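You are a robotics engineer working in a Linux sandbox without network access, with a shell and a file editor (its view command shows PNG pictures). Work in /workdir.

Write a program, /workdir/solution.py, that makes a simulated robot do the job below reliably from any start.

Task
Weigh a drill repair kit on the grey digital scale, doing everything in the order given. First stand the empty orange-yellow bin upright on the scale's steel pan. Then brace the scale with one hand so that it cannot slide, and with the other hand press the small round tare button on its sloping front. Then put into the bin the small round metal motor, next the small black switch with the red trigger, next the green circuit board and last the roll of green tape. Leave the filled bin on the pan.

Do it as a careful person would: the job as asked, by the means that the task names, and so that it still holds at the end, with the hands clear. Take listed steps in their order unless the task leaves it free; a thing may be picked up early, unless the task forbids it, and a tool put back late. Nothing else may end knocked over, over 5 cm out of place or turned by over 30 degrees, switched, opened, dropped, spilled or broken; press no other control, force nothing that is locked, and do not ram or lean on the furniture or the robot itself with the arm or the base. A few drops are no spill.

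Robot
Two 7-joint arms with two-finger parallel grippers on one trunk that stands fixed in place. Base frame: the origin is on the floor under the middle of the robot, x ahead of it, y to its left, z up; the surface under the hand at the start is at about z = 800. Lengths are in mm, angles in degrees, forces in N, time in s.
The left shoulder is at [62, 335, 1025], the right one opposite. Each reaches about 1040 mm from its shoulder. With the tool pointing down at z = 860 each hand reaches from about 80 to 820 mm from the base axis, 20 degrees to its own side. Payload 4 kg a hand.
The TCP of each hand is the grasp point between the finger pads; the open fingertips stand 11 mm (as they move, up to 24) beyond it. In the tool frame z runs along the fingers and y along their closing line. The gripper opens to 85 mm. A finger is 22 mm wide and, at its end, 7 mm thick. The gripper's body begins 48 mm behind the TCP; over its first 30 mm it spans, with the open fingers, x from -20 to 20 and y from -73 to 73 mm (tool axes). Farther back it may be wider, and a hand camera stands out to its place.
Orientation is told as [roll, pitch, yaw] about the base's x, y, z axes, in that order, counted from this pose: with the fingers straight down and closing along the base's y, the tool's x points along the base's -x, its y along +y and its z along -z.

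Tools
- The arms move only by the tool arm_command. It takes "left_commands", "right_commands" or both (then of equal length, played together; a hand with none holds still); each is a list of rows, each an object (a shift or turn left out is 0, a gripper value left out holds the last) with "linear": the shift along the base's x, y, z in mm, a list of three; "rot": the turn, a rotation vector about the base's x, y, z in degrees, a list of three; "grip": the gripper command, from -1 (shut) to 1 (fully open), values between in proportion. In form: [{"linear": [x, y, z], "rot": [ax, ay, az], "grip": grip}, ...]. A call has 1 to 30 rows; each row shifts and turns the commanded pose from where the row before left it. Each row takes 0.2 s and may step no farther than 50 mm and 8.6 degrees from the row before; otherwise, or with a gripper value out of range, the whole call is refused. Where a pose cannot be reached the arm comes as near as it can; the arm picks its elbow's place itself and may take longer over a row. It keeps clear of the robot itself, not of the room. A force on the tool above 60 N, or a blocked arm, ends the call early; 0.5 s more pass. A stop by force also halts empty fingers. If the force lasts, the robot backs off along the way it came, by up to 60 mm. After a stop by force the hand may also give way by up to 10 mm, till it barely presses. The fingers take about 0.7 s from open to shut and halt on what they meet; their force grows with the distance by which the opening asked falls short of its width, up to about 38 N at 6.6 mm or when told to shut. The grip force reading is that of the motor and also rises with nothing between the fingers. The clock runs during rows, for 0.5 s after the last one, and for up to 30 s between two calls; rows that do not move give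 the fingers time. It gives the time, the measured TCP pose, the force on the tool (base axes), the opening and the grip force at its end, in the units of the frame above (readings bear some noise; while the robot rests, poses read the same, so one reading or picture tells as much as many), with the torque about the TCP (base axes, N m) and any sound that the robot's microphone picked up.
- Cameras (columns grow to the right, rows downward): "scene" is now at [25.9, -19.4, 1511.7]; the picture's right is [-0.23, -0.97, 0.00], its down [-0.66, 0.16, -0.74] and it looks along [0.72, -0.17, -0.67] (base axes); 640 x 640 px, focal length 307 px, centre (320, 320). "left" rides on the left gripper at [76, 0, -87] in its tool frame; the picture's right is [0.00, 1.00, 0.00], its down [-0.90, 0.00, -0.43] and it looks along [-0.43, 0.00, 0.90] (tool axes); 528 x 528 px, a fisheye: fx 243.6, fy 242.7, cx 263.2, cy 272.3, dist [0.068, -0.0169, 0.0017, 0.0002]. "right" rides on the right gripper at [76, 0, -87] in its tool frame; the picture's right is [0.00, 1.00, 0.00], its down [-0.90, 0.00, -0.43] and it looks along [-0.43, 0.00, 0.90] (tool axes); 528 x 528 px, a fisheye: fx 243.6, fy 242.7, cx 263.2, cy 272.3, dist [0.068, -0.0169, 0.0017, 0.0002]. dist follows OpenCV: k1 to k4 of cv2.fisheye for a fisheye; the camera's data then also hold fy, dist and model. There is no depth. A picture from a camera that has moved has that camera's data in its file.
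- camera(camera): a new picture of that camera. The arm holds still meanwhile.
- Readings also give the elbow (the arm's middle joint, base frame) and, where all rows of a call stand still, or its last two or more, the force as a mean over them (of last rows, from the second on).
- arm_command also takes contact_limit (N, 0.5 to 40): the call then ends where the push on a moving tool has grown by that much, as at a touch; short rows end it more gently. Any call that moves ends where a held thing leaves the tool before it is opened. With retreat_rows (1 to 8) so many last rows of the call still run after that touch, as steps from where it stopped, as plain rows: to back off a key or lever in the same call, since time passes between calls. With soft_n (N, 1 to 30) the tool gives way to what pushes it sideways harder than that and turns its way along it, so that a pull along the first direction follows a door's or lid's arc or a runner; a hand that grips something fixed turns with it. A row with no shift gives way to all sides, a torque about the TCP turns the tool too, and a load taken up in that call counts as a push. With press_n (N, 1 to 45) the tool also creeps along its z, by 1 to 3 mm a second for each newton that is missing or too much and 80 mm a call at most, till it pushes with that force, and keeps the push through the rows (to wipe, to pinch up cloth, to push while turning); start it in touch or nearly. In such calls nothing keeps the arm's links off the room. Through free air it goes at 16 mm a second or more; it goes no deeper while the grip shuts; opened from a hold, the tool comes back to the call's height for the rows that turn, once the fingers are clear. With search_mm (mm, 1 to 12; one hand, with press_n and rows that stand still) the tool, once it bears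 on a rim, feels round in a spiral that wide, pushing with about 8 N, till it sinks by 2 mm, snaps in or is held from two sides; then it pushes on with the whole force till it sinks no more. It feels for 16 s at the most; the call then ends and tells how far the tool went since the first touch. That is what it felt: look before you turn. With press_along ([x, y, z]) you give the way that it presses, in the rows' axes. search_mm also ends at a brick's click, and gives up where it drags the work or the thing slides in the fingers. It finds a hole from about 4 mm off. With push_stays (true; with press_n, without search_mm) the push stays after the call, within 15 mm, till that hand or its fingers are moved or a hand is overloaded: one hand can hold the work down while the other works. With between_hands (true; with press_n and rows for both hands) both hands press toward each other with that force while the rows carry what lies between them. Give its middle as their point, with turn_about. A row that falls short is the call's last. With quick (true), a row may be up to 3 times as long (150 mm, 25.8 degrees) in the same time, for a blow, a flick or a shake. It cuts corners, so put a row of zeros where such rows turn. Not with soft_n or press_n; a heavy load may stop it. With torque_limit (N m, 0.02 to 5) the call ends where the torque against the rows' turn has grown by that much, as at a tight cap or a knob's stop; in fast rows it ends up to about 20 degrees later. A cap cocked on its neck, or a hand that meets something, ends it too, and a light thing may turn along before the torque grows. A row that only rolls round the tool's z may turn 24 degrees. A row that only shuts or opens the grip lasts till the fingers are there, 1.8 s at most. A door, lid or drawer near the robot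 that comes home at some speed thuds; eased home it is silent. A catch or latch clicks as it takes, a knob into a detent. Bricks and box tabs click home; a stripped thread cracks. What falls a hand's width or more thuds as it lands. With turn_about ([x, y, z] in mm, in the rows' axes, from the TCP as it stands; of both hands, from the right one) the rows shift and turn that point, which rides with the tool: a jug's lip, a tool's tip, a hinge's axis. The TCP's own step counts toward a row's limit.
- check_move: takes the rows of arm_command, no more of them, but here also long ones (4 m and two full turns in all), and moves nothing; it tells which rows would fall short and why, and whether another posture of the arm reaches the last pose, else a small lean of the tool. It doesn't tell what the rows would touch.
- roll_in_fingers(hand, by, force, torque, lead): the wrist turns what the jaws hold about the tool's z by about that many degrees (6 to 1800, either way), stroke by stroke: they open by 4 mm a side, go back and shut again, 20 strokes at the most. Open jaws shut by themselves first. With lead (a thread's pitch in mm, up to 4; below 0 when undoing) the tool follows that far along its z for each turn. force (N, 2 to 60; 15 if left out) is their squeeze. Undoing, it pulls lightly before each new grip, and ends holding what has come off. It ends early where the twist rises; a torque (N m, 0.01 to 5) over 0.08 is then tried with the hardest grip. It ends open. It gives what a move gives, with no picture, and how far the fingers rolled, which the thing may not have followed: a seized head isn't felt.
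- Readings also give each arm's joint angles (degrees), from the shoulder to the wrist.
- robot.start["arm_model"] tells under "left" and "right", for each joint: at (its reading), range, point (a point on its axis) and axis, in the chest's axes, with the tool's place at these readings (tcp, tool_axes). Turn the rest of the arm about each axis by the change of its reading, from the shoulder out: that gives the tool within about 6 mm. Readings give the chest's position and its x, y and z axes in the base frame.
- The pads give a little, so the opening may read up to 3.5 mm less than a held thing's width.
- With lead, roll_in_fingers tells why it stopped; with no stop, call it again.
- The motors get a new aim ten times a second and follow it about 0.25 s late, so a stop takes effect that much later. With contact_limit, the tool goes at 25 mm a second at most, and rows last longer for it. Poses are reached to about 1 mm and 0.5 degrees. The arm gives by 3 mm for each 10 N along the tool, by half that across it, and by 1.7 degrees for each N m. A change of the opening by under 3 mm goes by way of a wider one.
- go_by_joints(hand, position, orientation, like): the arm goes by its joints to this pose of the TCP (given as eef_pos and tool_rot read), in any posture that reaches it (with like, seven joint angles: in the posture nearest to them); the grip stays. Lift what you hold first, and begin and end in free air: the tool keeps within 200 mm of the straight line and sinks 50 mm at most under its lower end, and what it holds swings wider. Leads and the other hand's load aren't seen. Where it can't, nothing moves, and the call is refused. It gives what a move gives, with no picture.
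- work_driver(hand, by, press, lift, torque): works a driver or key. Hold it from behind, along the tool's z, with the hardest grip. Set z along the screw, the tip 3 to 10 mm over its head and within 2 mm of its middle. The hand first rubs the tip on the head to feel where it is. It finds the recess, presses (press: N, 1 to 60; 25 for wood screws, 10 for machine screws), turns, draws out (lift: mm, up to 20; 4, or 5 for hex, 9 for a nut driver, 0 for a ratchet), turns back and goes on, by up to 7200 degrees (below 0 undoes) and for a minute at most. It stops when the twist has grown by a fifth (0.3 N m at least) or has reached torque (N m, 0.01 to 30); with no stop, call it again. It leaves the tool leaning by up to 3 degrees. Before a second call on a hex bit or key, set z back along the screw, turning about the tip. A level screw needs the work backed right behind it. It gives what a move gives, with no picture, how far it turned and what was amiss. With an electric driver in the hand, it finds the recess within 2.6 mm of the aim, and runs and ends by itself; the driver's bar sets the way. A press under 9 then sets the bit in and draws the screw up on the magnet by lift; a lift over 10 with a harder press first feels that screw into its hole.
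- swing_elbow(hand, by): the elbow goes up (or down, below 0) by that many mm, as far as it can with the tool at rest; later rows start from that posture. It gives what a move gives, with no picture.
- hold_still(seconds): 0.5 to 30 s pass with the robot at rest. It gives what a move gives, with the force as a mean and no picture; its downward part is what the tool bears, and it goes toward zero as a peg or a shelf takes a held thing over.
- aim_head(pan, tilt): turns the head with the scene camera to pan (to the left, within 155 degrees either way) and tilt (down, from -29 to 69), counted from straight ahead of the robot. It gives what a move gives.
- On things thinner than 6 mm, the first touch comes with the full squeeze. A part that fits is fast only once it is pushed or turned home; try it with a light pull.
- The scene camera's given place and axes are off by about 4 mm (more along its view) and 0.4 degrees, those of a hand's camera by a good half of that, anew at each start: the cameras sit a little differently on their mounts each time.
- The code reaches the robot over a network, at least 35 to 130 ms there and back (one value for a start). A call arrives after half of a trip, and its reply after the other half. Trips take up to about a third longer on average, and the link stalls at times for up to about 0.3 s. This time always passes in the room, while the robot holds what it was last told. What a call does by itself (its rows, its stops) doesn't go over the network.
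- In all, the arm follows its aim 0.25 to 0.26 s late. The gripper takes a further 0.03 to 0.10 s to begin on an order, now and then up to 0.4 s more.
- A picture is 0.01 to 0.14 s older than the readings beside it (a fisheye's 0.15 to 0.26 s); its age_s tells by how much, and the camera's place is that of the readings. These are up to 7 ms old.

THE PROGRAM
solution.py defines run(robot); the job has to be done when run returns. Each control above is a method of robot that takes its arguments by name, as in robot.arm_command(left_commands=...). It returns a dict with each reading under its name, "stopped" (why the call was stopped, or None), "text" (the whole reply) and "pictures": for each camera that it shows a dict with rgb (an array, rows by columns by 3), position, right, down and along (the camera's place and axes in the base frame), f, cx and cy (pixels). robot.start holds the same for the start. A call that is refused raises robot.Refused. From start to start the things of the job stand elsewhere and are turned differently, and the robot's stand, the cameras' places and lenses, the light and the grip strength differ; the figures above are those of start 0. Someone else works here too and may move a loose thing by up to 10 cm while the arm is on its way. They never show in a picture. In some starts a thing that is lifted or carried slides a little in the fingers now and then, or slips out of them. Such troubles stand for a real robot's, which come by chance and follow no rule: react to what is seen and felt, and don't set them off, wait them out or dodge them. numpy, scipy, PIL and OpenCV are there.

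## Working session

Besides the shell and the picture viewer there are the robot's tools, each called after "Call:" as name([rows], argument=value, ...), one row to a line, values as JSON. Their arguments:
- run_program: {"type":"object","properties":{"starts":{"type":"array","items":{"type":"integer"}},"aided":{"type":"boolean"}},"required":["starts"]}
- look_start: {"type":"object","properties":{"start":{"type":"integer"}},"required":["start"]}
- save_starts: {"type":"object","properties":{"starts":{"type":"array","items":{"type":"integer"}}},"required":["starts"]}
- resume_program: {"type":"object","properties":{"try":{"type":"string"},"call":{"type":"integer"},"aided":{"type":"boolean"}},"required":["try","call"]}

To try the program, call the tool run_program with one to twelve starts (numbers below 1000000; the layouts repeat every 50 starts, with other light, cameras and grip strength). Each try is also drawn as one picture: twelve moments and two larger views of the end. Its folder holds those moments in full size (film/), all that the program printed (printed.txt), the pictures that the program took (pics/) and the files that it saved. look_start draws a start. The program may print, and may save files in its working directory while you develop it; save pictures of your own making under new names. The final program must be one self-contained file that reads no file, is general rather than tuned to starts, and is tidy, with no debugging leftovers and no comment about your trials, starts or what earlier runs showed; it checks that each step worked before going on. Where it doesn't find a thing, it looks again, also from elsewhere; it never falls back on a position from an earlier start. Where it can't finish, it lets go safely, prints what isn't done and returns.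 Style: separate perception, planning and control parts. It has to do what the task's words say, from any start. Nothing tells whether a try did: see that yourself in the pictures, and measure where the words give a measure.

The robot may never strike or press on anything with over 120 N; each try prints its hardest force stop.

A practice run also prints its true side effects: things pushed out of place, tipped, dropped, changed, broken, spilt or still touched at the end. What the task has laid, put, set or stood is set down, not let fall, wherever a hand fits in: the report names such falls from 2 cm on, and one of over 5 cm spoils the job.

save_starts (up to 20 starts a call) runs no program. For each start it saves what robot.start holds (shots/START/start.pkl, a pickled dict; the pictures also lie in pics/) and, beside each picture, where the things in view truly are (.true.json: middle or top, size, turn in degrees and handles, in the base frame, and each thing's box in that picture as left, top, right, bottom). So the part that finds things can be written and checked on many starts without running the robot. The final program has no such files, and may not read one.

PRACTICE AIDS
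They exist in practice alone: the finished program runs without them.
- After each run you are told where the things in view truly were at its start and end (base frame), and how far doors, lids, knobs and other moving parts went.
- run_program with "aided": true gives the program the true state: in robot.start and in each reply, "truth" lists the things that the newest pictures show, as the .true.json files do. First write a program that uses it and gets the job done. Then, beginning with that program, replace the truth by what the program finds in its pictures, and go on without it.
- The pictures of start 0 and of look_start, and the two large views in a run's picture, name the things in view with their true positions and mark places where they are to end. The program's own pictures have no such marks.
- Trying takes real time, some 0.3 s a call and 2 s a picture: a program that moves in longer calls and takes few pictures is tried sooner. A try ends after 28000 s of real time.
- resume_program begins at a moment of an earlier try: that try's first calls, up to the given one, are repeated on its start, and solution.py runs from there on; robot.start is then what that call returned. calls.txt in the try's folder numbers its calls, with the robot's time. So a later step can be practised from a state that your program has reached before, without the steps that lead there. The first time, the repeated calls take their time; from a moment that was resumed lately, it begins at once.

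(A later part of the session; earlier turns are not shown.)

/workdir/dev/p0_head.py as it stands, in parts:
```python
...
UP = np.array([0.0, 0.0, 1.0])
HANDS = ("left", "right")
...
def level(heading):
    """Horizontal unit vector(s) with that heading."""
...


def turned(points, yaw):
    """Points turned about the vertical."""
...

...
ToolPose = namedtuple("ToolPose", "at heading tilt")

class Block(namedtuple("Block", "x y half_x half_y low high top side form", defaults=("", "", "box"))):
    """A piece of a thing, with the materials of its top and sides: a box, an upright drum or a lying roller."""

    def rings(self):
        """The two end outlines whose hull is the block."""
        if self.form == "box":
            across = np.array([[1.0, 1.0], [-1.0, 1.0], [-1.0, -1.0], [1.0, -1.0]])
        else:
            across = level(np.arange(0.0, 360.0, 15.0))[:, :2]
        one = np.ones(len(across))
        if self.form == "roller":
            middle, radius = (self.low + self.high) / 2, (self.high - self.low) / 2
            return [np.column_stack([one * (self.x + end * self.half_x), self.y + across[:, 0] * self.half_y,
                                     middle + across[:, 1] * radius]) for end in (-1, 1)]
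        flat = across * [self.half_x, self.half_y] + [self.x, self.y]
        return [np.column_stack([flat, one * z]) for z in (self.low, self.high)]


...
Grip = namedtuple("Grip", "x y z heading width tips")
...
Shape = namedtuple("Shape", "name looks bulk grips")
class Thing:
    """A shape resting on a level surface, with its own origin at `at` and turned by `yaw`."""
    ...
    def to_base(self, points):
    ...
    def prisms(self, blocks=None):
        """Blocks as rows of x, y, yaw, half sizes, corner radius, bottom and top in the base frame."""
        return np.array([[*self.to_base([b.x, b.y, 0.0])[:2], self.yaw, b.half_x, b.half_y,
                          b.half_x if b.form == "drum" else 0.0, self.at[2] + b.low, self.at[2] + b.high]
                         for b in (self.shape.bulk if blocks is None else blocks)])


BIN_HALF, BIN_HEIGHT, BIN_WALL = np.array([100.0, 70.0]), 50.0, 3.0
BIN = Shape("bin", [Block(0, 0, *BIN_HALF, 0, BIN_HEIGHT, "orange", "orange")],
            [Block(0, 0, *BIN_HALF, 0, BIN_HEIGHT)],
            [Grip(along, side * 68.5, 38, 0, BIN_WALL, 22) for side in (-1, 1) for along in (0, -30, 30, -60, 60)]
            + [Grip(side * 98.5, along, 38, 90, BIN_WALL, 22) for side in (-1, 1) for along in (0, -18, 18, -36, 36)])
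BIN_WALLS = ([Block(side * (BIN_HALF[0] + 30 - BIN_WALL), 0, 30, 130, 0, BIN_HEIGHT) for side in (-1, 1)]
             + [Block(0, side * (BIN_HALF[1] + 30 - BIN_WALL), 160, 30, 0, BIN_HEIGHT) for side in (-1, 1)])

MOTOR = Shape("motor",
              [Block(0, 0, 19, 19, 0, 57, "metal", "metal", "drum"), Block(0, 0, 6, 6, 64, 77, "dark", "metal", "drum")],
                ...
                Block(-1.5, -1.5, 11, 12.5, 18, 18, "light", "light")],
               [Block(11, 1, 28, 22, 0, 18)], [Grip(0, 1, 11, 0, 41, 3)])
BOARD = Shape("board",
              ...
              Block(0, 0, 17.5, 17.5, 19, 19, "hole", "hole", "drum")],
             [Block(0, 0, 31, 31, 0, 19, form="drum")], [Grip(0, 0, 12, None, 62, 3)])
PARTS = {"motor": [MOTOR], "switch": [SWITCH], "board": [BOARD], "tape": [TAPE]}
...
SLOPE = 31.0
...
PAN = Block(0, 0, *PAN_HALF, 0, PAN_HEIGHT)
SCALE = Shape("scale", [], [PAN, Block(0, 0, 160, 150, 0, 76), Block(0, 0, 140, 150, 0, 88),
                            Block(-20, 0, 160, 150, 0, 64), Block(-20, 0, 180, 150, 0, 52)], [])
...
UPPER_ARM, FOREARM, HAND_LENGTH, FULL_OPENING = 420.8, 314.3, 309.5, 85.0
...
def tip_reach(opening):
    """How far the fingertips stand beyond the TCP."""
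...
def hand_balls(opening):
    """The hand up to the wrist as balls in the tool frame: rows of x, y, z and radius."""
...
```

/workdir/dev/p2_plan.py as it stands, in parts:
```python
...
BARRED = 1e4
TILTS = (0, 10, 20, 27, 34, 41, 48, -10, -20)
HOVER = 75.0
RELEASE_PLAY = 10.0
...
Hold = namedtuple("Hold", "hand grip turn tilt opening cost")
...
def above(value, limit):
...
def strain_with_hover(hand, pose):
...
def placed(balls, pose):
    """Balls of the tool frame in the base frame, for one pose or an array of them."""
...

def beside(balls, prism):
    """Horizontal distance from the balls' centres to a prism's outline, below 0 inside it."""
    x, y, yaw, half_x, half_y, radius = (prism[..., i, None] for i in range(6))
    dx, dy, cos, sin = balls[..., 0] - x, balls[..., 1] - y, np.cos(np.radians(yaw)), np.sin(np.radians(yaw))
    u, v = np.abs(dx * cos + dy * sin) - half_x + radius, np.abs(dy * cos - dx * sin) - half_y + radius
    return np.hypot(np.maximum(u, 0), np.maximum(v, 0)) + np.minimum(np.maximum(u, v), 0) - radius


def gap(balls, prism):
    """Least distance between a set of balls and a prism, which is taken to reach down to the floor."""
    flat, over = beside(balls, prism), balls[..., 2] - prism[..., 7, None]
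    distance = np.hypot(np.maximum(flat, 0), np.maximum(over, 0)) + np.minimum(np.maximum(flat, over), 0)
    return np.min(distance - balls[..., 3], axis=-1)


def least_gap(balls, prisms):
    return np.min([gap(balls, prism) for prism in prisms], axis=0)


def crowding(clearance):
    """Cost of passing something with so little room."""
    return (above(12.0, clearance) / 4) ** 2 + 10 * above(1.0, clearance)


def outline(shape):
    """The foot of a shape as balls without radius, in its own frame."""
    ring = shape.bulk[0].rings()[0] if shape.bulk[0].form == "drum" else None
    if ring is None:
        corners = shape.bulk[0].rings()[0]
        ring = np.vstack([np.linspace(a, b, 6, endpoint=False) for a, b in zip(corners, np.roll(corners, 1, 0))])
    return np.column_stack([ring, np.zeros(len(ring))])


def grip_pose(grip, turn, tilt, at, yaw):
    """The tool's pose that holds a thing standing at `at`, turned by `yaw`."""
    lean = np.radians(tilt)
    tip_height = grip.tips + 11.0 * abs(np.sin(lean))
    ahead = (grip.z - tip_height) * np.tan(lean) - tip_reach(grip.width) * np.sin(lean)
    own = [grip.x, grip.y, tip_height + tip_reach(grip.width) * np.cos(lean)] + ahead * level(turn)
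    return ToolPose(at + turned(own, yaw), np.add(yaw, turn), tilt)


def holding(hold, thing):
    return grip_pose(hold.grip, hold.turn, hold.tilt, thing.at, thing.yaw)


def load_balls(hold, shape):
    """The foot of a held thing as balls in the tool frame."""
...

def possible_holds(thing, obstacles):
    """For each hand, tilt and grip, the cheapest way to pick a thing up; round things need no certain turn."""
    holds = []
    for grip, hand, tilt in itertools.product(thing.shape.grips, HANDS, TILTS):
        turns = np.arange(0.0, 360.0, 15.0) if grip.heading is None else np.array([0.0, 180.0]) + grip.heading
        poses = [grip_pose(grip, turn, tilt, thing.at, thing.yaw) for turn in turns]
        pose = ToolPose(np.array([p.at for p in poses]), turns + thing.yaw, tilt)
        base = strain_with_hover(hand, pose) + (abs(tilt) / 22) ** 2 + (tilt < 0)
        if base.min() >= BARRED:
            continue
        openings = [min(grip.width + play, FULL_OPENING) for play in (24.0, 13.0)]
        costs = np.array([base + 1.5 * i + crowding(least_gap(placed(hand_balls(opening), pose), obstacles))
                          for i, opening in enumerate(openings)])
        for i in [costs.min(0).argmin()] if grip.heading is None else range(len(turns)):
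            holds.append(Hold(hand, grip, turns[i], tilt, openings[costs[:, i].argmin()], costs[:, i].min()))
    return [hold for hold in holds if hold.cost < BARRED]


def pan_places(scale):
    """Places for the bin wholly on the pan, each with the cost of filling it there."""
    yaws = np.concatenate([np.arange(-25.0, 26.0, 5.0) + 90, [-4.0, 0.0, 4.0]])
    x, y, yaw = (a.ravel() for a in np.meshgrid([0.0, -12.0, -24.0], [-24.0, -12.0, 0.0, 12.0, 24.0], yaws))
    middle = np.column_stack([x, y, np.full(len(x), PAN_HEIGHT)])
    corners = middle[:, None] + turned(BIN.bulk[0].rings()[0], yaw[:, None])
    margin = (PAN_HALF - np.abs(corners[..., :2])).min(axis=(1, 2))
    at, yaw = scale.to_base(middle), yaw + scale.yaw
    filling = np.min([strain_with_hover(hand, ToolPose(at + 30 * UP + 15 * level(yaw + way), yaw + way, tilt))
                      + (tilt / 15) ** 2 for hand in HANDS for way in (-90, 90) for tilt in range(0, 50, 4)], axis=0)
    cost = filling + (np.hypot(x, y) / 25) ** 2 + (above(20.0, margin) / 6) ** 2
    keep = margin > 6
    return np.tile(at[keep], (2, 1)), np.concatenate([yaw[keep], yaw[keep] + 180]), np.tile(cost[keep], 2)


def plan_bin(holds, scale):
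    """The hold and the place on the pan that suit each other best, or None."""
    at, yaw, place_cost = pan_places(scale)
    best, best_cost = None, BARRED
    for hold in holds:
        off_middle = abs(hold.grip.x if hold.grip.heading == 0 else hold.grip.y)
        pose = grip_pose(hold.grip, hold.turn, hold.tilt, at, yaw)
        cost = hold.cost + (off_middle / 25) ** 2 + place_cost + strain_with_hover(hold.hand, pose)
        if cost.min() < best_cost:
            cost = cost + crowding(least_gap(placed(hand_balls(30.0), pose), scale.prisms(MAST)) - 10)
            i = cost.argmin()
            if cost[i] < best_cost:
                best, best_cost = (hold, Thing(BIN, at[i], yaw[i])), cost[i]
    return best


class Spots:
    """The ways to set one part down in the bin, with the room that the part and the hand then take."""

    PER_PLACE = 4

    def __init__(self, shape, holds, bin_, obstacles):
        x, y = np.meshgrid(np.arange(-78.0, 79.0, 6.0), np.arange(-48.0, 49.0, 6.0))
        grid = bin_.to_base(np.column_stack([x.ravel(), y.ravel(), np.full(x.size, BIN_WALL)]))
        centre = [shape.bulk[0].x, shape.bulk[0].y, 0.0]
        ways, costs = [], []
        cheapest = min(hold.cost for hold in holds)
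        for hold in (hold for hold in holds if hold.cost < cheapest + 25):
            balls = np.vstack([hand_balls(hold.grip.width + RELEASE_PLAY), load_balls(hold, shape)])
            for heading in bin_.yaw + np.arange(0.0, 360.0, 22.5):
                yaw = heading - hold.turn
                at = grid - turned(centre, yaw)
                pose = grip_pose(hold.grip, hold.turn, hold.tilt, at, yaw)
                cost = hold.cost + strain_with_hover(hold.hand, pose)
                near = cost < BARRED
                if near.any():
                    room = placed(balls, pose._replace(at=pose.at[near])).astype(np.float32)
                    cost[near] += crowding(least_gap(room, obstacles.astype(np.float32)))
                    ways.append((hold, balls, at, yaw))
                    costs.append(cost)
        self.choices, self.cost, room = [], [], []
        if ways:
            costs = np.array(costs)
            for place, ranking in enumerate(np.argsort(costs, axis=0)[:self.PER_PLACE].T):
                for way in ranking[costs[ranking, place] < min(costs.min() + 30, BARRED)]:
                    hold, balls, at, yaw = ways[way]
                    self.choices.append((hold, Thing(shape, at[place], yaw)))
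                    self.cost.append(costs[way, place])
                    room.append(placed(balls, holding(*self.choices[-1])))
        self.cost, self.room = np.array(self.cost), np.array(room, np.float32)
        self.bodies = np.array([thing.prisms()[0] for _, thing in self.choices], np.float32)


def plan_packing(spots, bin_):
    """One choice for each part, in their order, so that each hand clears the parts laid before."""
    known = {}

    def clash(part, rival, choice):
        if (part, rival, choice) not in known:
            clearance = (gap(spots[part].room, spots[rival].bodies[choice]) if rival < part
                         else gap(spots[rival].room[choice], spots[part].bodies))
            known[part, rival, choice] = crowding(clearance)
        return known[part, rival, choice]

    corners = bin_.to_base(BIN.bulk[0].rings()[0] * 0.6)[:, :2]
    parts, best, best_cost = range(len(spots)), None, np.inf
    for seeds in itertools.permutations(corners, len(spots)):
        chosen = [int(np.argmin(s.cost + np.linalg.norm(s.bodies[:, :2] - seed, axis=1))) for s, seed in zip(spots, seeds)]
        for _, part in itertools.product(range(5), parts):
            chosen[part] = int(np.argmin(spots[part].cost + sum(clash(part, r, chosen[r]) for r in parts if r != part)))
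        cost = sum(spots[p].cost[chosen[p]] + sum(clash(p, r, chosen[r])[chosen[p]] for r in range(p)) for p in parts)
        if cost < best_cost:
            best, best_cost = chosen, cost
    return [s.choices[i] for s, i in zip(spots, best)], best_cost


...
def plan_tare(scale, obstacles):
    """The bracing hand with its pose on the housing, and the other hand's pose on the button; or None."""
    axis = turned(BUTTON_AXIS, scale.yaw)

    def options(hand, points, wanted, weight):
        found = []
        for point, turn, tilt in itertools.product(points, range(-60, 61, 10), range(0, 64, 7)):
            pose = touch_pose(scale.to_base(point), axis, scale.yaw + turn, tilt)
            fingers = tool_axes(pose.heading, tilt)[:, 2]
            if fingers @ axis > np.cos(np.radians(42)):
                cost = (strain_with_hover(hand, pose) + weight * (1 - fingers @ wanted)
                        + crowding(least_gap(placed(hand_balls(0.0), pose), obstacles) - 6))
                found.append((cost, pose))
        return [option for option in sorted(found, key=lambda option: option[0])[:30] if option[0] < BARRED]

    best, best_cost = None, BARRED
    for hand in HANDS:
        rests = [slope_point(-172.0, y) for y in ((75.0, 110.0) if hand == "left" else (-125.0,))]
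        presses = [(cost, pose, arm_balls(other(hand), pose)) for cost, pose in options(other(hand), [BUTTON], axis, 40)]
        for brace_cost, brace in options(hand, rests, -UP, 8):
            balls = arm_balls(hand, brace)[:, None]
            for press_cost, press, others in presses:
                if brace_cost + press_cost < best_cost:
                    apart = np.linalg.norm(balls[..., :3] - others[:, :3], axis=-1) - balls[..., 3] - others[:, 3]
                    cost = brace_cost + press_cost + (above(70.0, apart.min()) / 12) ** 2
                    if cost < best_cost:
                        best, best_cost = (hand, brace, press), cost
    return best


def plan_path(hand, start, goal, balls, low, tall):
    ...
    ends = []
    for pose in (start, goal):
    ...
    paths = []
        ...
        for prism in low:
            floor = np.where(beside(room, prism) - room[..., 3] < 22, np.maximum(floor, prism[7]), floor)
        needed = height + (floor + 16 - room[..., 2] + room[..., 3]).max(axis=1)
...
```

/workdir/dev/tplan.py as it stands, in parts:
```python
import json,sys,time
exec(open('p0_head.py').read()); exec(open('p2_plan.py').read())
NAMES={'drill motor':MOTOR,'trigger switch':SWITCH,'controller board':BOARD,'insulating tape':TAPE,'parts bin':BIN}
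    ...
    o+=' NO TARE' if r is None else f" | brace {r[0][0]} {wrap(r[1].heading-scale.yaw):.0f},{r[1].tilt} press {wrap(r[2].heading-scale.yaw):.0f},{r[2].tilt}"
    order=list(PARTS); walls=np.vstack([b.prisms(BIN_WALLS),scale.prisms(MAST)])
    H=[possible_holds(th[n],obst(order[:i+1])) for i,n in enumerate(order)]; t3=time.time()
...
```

```bash
cd /workdir/dev; python3 - <<'E'
import re
h=open('p0_head.py').read()
h=h.replace('''"x y half_x half_y low high top side form", defaults=("", "", "box"))):
    """A piece of a thing, with the materials of its top and sides: a box, an upright drum or a lying roller."""
''','''"x y half_x half_y low high top side form rise", defaults=("", "", "box", 0.0))):
    """A piece of a thing: a box, an upright drum or a lying roller, with the materials of its top and sides.

    The top of a box may rise along x; `high` is then its height at the upper end.
    """
''')
h=h.replace('''half sizes, corner radius, bottom and top in the base frame."""''','''half sizes, corner radius, rise and top in the base frame."""''')
h=h.replace("else 0.0, self.at[2] + b.low, self.at[2] + b.high]","else 0.0, b.rise, self.at[2] + b.high]")
a=h.index('BIN = Shape('); b=h.index('MOTOR = Shape')
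h=h[:a]+'''BIN = Shape("bin", [Block(0, 0, *BIN_HALF, 0, BIN_HEIGHT, "orange", "orange")], [Block(0, 0, *BIN_HALF, 0, BIN_HEIGHT)],
            [grip for side in (-1, 1) for tips in (22, 31) for share in (0, -0.25, 0.25, -0.5, 0.5)
             for grip in (Grip(100 * share, side * 68.5, 40, 0, BIN_WALL, tips),
                          Grip(side * 98.5, 70 * share, 40, 90, BIN_WALL, tips))])


def bin_walls(height, thickness):
    """The bin's two short walls and its two long ones, thickened outward."""
    x, y = BIN_HALF - BIN_WALL + thickness / 2
    return ([Block(side * x, 0, thickness / 2, y + thickness / 2, 0, height) for side in (-1, 1)]
            + [Block(0, side * y, x + thickness / 2, thickness / 2, 0, height) for side in (-1, 1)])


'''+h[b:]
h=h.replace("[Grip(0, 1, 11, 0, 41, 3)]","[Grip(0, 1, 12, 0, 41, tips) for tips in (4, 8)]").replace("[Grip(0, 0, 12, None, 62, 3)]","[Grip(0, 0, 12, None, 62, tips) for tips in (4, 8)]")
a=h.index('SCALE = Shape('); b=h.index('MAST = ')
h=h[:a]+'''SCALE = Shape("scale", [], [PAN, Block(20, 0, 140, 150, 0, 88),
                            Block(-160, 0, 40, 150, 0, 88, rise=np.tan(np.radians(SLOPE)))], [])
'''+h[b:]
open('p0_head.py','w').write(h)

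p=open('p2_plan.py').read()
p=p.replace("TILTS = (0, 10, 20, 27, 34, 41, 48, -10, -20)","TILTS = (0, 10, 20, 27, 34, 41, 48, 55, -10, -20)")
a=p.index('def beside('); b=p.index('def crowding(')
p=p[:a]+'''def beside(balls, prism):
    """How far the balls' centres are from a prism's outline (below 0 inside it), and its top's height next to them."""
    x, y, yaw, half_x, half_y, radius, rise, top = (prism[..., i, None] for i in range(8))
    dx, dy, cos, sin = balls[..., 0] - x, balls[..., 1] - y, np.cos(np.radians(yaw)), np.sin(np.radians(yaw))
    along = dx * cos + dy * sin
    u, v = np.abs(along) - (half_x - radius), np.abs(dy * cos - dx * sin) - (half_y - radius)
    flat = np.sqrt(np.maximum(u, 0) ** 2 + np.maximum(v, 0) ** 2) + np.minimum(np.maximum(u, v), 0) - radius
    return flat, (top + rise * np.clip(along - half_x, -2 * half_x, 0) if np.any(rise) else top)


def gap(balls, prism):
    """Least distance between a set of balls and a prism, which is taken to reach down to the floor."""
    flat, top = beside(balls, prism)
    over = balls[..., 2] - top
    distance = np.sqrt(np.maximum(flat, 0) ** 2 + np.maximum(over, 0) ** 2) + np.minimum(np.maximum(flat, over), 0)
    return np.min(distance - balls[..., 3], axis=-1)


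def least_gap(balls, prisms):
    """Least distance from each set of balls to any of the prisms; beyond 30 mm it is not told apart."""
    flat = balls.reshape(-1, balls.shape[-2], 4)
    low, high = flat.min(axis=0), flat.max(axis=0)
    sweep = np.column_stack([(low + high)[:, :2] / 2, low[:, 2], low[:, 3]])
    spread = np.linalg.norm((high - low)[:, :2], axis=1) / 2
    least = np.full(balls.shape[:-2], 30.0)
    for prism in prisms:
        away, top = beside(sweep, prism)[0] - spread, prism[7]
        near = np.maximum(away, sweep[:, 2] - top) - sweep[:, 3] < 30
        if near.any():
            least = np.minimum(least, gap(balls[..., near, :], prism))
    return least


'''+p[b:]
p=p.replace('''            floor = np.where(beside(room, prism) - room[..., 3] < 22, np.maximum(floor, prism[7]), floor)''','''            flat, top = beside(room, prism)
            floor = np.where(flat - room[..., 3] < 22, np.maximum(floor, top), floor)''')
a=p.index('def possible_holds('); b=p.index('def pan_places(')
p=p[:a]+'''def possible_holds(thing, obstacles):
    """The ways to pick a thing up; of the turns about a round thing only the best is kept."""
    holds = []
    for grip in thing.shape.grips:
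        around = obstacles
        if thing.shape is BIN:
            across = bin_walls(BIN_HEIGHT - 6, BIN_WALL)
            around = np.vstack([obstacles, thing.prisms(across[:2] if grip.heading == 0 else across[2:])])
        turns = np.arange(0.0, 360.0, 15.0) if grip.heading is None else np.array([0.0, 180.0]) + grip.heading
        turn, tilt = np.meshgrid(turns, TILTS)
        pose = grip_pose(grip, turn, tilt, thing.at, thing.yaw)
        openings = [min(grip.width + play, FULL_OPENING) for play in (24.0, 13.0)]
        room = np.array([1.5 * i + crowding(least_gap(placed(hand_balls(opening), pose), around))
                         for i, opening in enumerate(openings)])
        shallow = (grip.tips - thing.shape.grips[0].tips) / 3
        for hand in HANDS:
            cost = room.min(axis=0) + strain_with_hover(hand, pose) + (tilt / 22) ** 2 + (tilt < 0) + shallow
            usable = cost < BARRED
            if grip.heading is None:
                usable &= np.arange(len(turns)) == cost.argmin(axis=1)[:, None]
            holds += [Hold(hand, grip, turn[i], tilt[i], openings[room.argmin(axis=0)[i]], cost[i])
                      for i in zip(*np.nonzero(usable))]
    return sorted(holds, key=lambda hold: hold.cost)


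'''+p[b:]
a=p.index('def grip_pose('); b=p.index('def holding(')
p=p[:a]+'''def grip_pose(grip, turn, tilt, at, yaw):
    """The tool's pose that holds a thing standing at `at`, turned by `yaw`."""
    lean = np.radians(tilt)[..., None]
    tip_height = grip.tips + 11.0 * np.abs(np.sin(lean))
    ahead = np.maximum(grip.z - tip_height, 0) * np.tan(lean) - tip_reach(grip.width) * np.sin(lean)
    own = [grip.x, grip.y, 0.0] + (tip_height + tip_reach(grip.width) * np.cos(lean)) * UP + ahead * level(turn)
    return ToolPose(at + turned(own, yaw), np.add(yaw, turn), tilt)


'''+p[b:]
p=p.replace('''    for hold in holds:
        off_middle''','''    for hold in holds:
        if hold.cost + place_cost.min() > best_cost:
            break
        off_middle''')
a=p.index('class Spots:'); b=p.index('def plan_packing(')
p=p[:a]+'''class Spots:
    """The ways to set one part down in the bin, with the room that the part and the hand then take."""

    def __init__(self, shape, holds, bin_, obstacles):
        bulk = shape.bulk[0]
        spare = BIN_HALF - BIN_WALL - min(bulk.half_x, bulk.half_y) - 2
        x, y = np.meshgrid(*(np.linspace(-half, half, int(half / 2.8) + 1) for half in spare))
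        grid = bin_.to_base(np.column_stack([x.ravel(), y.ravel(), np.full(x.size, BIN_WALL)]))
        ways, costs = [], []
        for hold, yaw in self.promising(holds, bin_):
            at = grid - turned([bulk.x, bulk.y, 0.0], yaw)
            pose = grip_pose(hold.grip, hold.turn, hold.tilt, at, yaw)
            balls = np.vstack([hand_balls(hold.grip.width + RELEASE_PLAY), load_balls(hold, shape)])
            clearance = least_gap(placed(balls, pose).astype(np.float32), obstacles.astype(np.float32))
            ways.append((hold, balls, at, yaw))
            costs.append(hold.cost + strain_with_hover(hold.hand, pose) + crowding(clearance))
        self.choices, self.cost, room = [], [], []
        costs = np.reshape(costs, (len(ways), len(grid)))
        for place, ranking in enumerate(np.argsort(costs, axis=0)[:3].T):
            for way in ranking[costs[ranking, place] < min(costs.min(initial=BARRED) + 20, BARRED)]:
                hold, balls, at, yaw = ways[way]
                self.choices.append((hold, Thing(shape, at[place], yaw)))
                self.cost.append(costs[way, place])
                room.append(placed(balls, holding(*self.choices[-1])))
        self.cost, self.room = np.array(self.cost), np.array(room, np.float32)
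        self.bodies = np.array([thing.prisms()[0] for _, thing in self.choices], np.float32)

    @staticmethod
    def promising(holds, bin_):
        """Pairs of a hold and the part's turn in the bin: for each heading of the hand, the best few."""
        headings = bin_.yaw + np.arange(0.0, 360.0, 22.5)
        askew = 1.5 * (np.arange(len(headings)) % 4 != 0)
        costs = np.reshape([hold.cost + askew + strain_with_hover(hold.hand, grip_pose(
            hold.grip, hold.turn, hold.tilt, bin_.at, headings - hold.turn)) for hold in holds], (-1, len(headings)))
        rank = np.argsort(np.argsort(costs, axis=0), axis=0)
        order = np.argsort((costs + 0.8 * rank).ravel())[:30]
        return [(holds[i], headings[j] - holds[i].turn) for i, j in zip(*np.unravel_index(order, costs.shape))
                if costs[i, j] < BARRED]


'''+p[b:]
p=p.replace("weight * (1 - fingers @ wanted)","weight * (1 - fingers @ wanted) + (turn / 40) ** 2").replace("above(70.0, apart.min())","above(60.0, apart.min())")
open('p2_plan.py','w').write(p)
t=open('tplan.py').read().replace("b.prisms(BIN_WALLS)","b.prisms(bin_walls(42,60))")
open('tplan.py','w').write(t)
E
(timeout 570 python3 tplan.py $(seq 0 24) > a.txt & timeout 570 python3 tplan.py $(seq 25 49) > b.txt; wait); cat a.txt b.txt | cut -c1-190
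```

```text
 0 bin r t10 g98,0 c0.4+0.0 at[-12.  -0.] -85 | brace l 20,0 press 0,28 | c16 r20:c1:g19 r10:c1:g7 l20:c3:g7 r20:c1:g2 | 0.8 2.9 0.1 4.1 1.9
 1 bin l t34 g-98,0 c7.7+0.0 at[-24.  12.] -90 | brace l -10,7 press 10,35 | c31 l48:c6:g10 l34:c6:g6 l27:c2:g4 l48:c5:g7 | 3.4 3.5 0.1 3.3 0.9
 2 bin l t0 g0,-68 c0.2+0.0 at[0. 0.] -95 | brace l 10,0 press 10,28 | c11 l10:c0:g13 l20:c1:g11 l20:c1:g7 l27:c2:g3 | 0.7 3.0 0.2 5.3 1.4
 3 bin l t0 g98,0 c1.8+0.0 at[0. 0.] 95 | brace l 10,0 press 10,28 | c9 l0:c0:g8 l0:c0:g7 l0:c0:g5 l0:c0:g8 | 1.3 4.2 0.2 5.0 1.7
 4 bin r t48 g98,0 c6.2+0.3 at[-24.   0.] -90 | brace l 20,0 press 0,35 | c38 l48:c6:g8 l34:c10:g7 l34:c4:g7 l34:c3:g1 | 2.2 3.3 0.1 2.7 0.9
 5 bin l t10 g0,-68 c0.7+0.0 at[0. 0.] -100 | brace l 10,0 press 10,28 | c15 l20:c1:g8 l-10:c1:g10 l10:c0:g5 l20:c1:g2 | 1.0 2.9 0.1 4.7 2.1
 6 bin l t20 g98,0 c1.6+0.0 at[0. 0.] 75 | brace l 10,0 press 10,28 | c12 l20:c1:g14 l10:c0:g7 l10:c0:g8 l20:c1:g4 | 1.3 4.1 0.2 5.0 1.6
 7 bin r t10 g-98,18 c0.2+0.1 at[0. 0.] 75 | brace l 10,0 press 10,28 | c16 l20:c1:g9 l-20:c2:g8 l10:c4:g6 l10:c1:g8 | 1.0 2.9 0.1 4.5 1.3
 8 bin l t41 g98,0 c4.8+0.0 at[-24.   0.] 90 | brace l -10,14 press 10,35 | c130 l48:c6:g13 l41:c101:g10 l41:c3:g1 l48:c6:g5 | 2.4 3.1 0.1 2.6 0.8
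 9 bin r t20 g98,0 c1.5+0.0 at[0. 0.] -105 | brace l 20,0 press 0,28 | c18 l20:c2:g13 l20:c2:g8 r27:c2:g12 l27:c2:g2 | 1.3 4.0 0.1 5.0 1.5
10 bin r t20 g-98,0 c0.8+0.0 at[-12. -12.] 95 | brace l 20,0 press 0,28 | c12 r27:c2:g10 r20:c2:g13 r27:c2:g6 r34:c3:g10 | 1.3 3.8 0.1 5.2 1.7
11 bin r t34 g-98,0 c4.8+0.5 at[-24.   0.] 90 | brace l 20,0 press 0,35 | c24 l41:c5:g10 l27:c3:g7 l20:c2:g6 l41:c5:g5 | 2.9 4.2 0.2 5.2 1.4
12 bin l t10 g98,0 c1.8+0.1 at[-12.   0.] 90 | brace l 10,0 press 10,28 | c11 l20:c1:g9 l10:c1:g12 l20:c1:g6 l27:c2:g6 | 1.8 4.3 0.2 5.6 1.9
13 bin r t20 g98,-18 c1.2+0.4 at[-24.  -0.] -90 | brace l 20,0 press 0,35 | c16 l27:c2:g7 r34:c3:g7 l20:c2:g7 l20:c1:g7 | 1.9 4.3 0.1 5.5 1.5
14 bin l t34 g-98,-18 c2.4+0.0 at[-24.   0.] -90 | brace l 0,7 press 30,56 | c32 l41:c4:g13 l34:c8:g2 l34:c4:g12 l41:c6:g7 | 1.4 3.9 0.2 3.6 1.1
15 bin l t34 g98,18 c3.4+0.0 at[-12.  12.] 85 | brace l 10,0 press 10,28 | c33 l34:c3:g13 r55:c9:g5 l27:c2:g5 l34:c4:g2 | 2.3 4.1 0.2 3.9 1.0
16 bin l t27 g98,0 c1.5+0.1 at[0. 0.] -105 | brace l 10,0 press 10,28 | c22 l27:c2:g13 l20:c1:g6 r34:c6:g11 l27:c2:g2 | 1.5 3.9 0.1 5.9 1.7
17 bin l t34 g0,-68 c3.2+0.1 at[-12.  -0.] -85 | brace l 10,0 press 10,28 | c17 l20:c1:g18 l20:c2:g7 l10:c1:g9 l27:c4:g5 | 1.9 4.0 0.1 5.1 1.8
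18 bin l t34 g98,18 c3.2+0.0 at[0. 0.] 75 | brace l 10,0 press 10,28 | c24 r41:c4:g10 l27:c5:g7 l34:c2:g6 l41:c5:g5 | 2.1 3.9 0.1 5.5 1.4
19 bin r t0 g0,-68 c0.0+0.0 at[0. 0.] -95 | brace l 10,0 press 10,28 | c9 l10:c0:g14 l0:c0:g12 l0:c0:g4 l0:c0:g8 | 1.1 3.9 0.2 4.6 1.3
20 bin l t0 g0,68 c1.6+0.0 at[0. 0.] 75 | brace l 10,0 press 10,28 | c9 l-10:c1:g8 l0:c0:g7 l10:c1:g7 l0:c0:g8 | 0.9 2.8 0.1 4.8 1.5
21 bin l t27 g98,-18 c1.9+0.0 at[-12.   0.] -85 | brace l 0,7 press 20,42 NO SPOT [1274, 0, 773, 783]
22 bin l t41 g-98,18 c4.9+0.0 at[0. 0.] 105 | brace l 0,0 press 10,35 | c19 l34:c3:g11 l20:c1:g7 l27:c2:g9 l41:c5:g5 | 1.7 3.0 0.1 3.5 0.8
23 bin r t0 g0,-68 c0.0+0.0 at[-12.   0.] -85 | brace l 20,0 press 0,28 | c12 r20:c1:g9 r10:c0:g7 r-10:c1:g4 r10:c0:g8 | 0.6 2.3 0.1 3.2 1.3
24 bin r t48 g0,68 c5.0+0.0 at[ 0. 12.] 0 | brace l 10,0 press 10,28 | c21 l27:c2:g15 l20:c3:g10 l34:c3:g7 l27:c2:g2 | 0.8 3.1 0.1 5.2 1.5
25 bin r t10 g98,0 c0.3+0.0 at[0. 0.] -105 | brace l 10,0 press 10,28 | c15 l0:c0:g13 l10:c1:g12 r10:c3:g7 l20:c1:g2 | 0.9 4.2 0.2 5.8 1.8
26 bin l t10 g98,0 c0.7+0.0 at[0. 0.] -105 | brace l 10,0 press 10,28 | c9 l10:c1:g8 l0:c0:g7 l10:c0:g7 l0:c0:g8 | 1.2 3.5 0.1 4.8 1.5
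27 bin r t41 g-98,18 c6.1+0.0 at[-24.   0.] 90 | brace l -10,7 press 10,35 | c29 l41:c4:g11 l34:c4:g6 l34:c4:g9 l41:c5:g2 | 1.6 3.4 0.2 3.5 1.1
28 bin r t20 g-98,0 c1.3+0.1 at[-24. -12.] 90 | brace l 20,0 press 0,28 | c17 r34:c3:g14 r20:c3:g13 r27:c4:g6 r34:c3:g9 | 1.2 3.5 0.1 4.2 1.4
29 bin r t20 g-98,18 c0.8+0.0 at[-12.   0.] 85 | brace l 10,0 press 10,28 | c17 l27:c3:g14 l20:c2:g7 r27:c2:g6 l27:c2:g6 | 1.4 3.9 0.1 4.4 1.6
30 bin r t10 g98,0 c0.2+0.1 at[-12. -12.] -95 | brace l 20,0 press 0,28 | c17 r20:c1:g8 r10:c1:g8 l27:c4:g6 l34:c3:g4 | 1.1 4.3 0.2 4.6 1.7
31 bin l t27 g-98,18 c1.7+0.1 at[0. 0.] 75 | brace l 10,0 press 10,28 | c26 r34:c3:g7 l34:c6:g7 l27:c2:g5 l27:c3:g8 | 1.4 3.5 0.1 5.2 1.0
32 bin r t10 g-98,18 c0.2+0.6 at[-24. -12.] 90 | brace l 20,0 press 0,35 | c19 r27:c2:g7 l20:c1:g7 l20:c2:g7 l34:c2:g4 | 1.3 3.0 0.1 3.7 1.3
33 bin l t41 g-98,-18 c5.5+0.0 at[-12.  24.] -100 | brace l -20,14 press 10,28 | c47 l48:c5:g17 l48:c8:g2 l48:c6:g1 l48:c7:g5 | 2.7 3.4 0.1 3.0 0.8
34 bin r t10 g-98,0 c0.2+0.1 at[-12.   0.] 95 | brace l 10,0 press 10,28 | c22 r20:c2:g7 l-20:c3:g7 r-20:c2:g7 r20:c1:g6 | 1.2 3.4 0.1 5.1 1.7
35 bin r t20 g0,-68 c1.3+0.1 at[-12.   0.] -95 | brace l 10,0 press 10,28 | c10 l10:c0:g8 l10:c1:g9 l10:c2:g7 l10:c0:g8 | 1.2 4.0 0.1 5.6 2.0
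36 bin r t34 g98,-18 c3.7+0.4 at[-12.  -0.] -95 | brace l 10,0 press 10,28 | c29 l41:c5:g8 l34:c4:g7 l34:c5:g7 l27:c2:g2 | 2.6 4.2 0.1 5.1 1.2
37 bin r t27 g98,-18 c2.3+0.6 at[-24.  -0.] -90 | brace l 20,0 press 10,28 | c25 r41:c4:g17 l27:c3:g6 l34:c2:g3 l41:c4:g8 | 2.4 4.3 0.2 5.2 1.2
38 bin l t20 g98,0 c1.3+0.0 at[-12.   0.] 85 | brace l 10,0 press 10,28 | c13 l20:c1:g9 l20:c1:g7 l27:c2:g6 l34:c3:g9 | 1.6 4.5 0.2 5.3 1.4
39 bin l t10 g0,68 c1.2+0.0 at[0. 0.] 75 | brace l 10,0 press 10,28 | c14 l20:c1:g7 l-20:c2:g5 l10:c2:g7 l10:c0:g8 | 1.8 3.9 0.1 5.4 1.5
40 bin l t27 g98,-18 c1.7+0.0 at[0. 0.] -100 | brace l 10,0 press 10,28 | c16 l20:c1:g8 l10:c0:g7 l-10:c1:g7 l20:c1:g2 | 1.4 4.1 0.1 5.6 1.3
41 bin r t55 g98,-18 c10.5+0.4 at[-12.  12.] -90 | brace l 20,0 press 0,35 | c13 l27:c2:g14 l-20:c2:g7 l20:c1:g7 l27:c2:g5 | 1.0 3.9 0.1 5.6 1.7
42 bin r t20 g98,0 c1.1+0.2 at[-12.  -0.] -95 | brace l 10,0 press 10,28 | c13 l20:c1:g15 l10:c0:g7 l20:c2:g7 l27:c2:g6 | 1.6 3.6 0.1 5.0 1.8
43 bin r t41 g-98,0 c5.9+0.1 at[-12.   0.] 90 | brace l 10,0 press 10,28 | c34 l34:c3:g19 r41:c4:g7 l27:c6:g3 l34:c3:g1 | 3.1 4.0 0.1 4.6 1.1
44 bin l t10 g0,-68 c0.2+0.1 at[0. 0.] -105 | brace l 10,0 press 10,28 | c14 l20:c2:g14 l10:c0:g13 l10:c1:g5 l20:c1:g2 | 0.9 3.4 0.1 4.8 1.4
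45 bin l t0 g0,68 c0.2+0.0 at[-12.  -0.] 85 | brace l 10,0 press 10,28 | c14 l20:c2:g8 l10:c0:g11 l10:c0:g5 l20:c1:g5 | 0.8 3.0 0.1 4.1 1.4
46 bin r t41 g-98,-18 c3.5+0.2 at[0. 0.] -75 | brace l 10,0 press 10,28 | c7 l0:c0:g8 l10:c0:g7 l20:c2:g7 l0:c0:g8 | 0.8 3.5 0.1 4.3 1.2
47 bin r t10 g98,0 c0.3+0.1 at[-12. -12.] -90 | brace l 10,0 press 10,28 | c7 l10:c0:g10 l0:c0:g7 l10:c0:g8 l10:c0:g8 | 0.7 2.5 0.1 3.6 1.7
48 bin l t10 g0,68 c0.9+0.0 at[-12.   0.] 95 | brace l 10,0 press 10,28 | c18 l20:c1:g13 l10:c0:g6 l10:c5:g4 l20:c1:g6 | 0.8 2.9 0.1 4.5 1.6
49 bin l t0 g-98,0 c0.8+0.0 at[0. 0.] -80 | brace l 10,0 press 10,28 | c8 l10:c2:g8 l0:c0:g7 l0:c0:g6 l0:c0:g8 | 1.3 3.3 0.1 4.6 1.3
```

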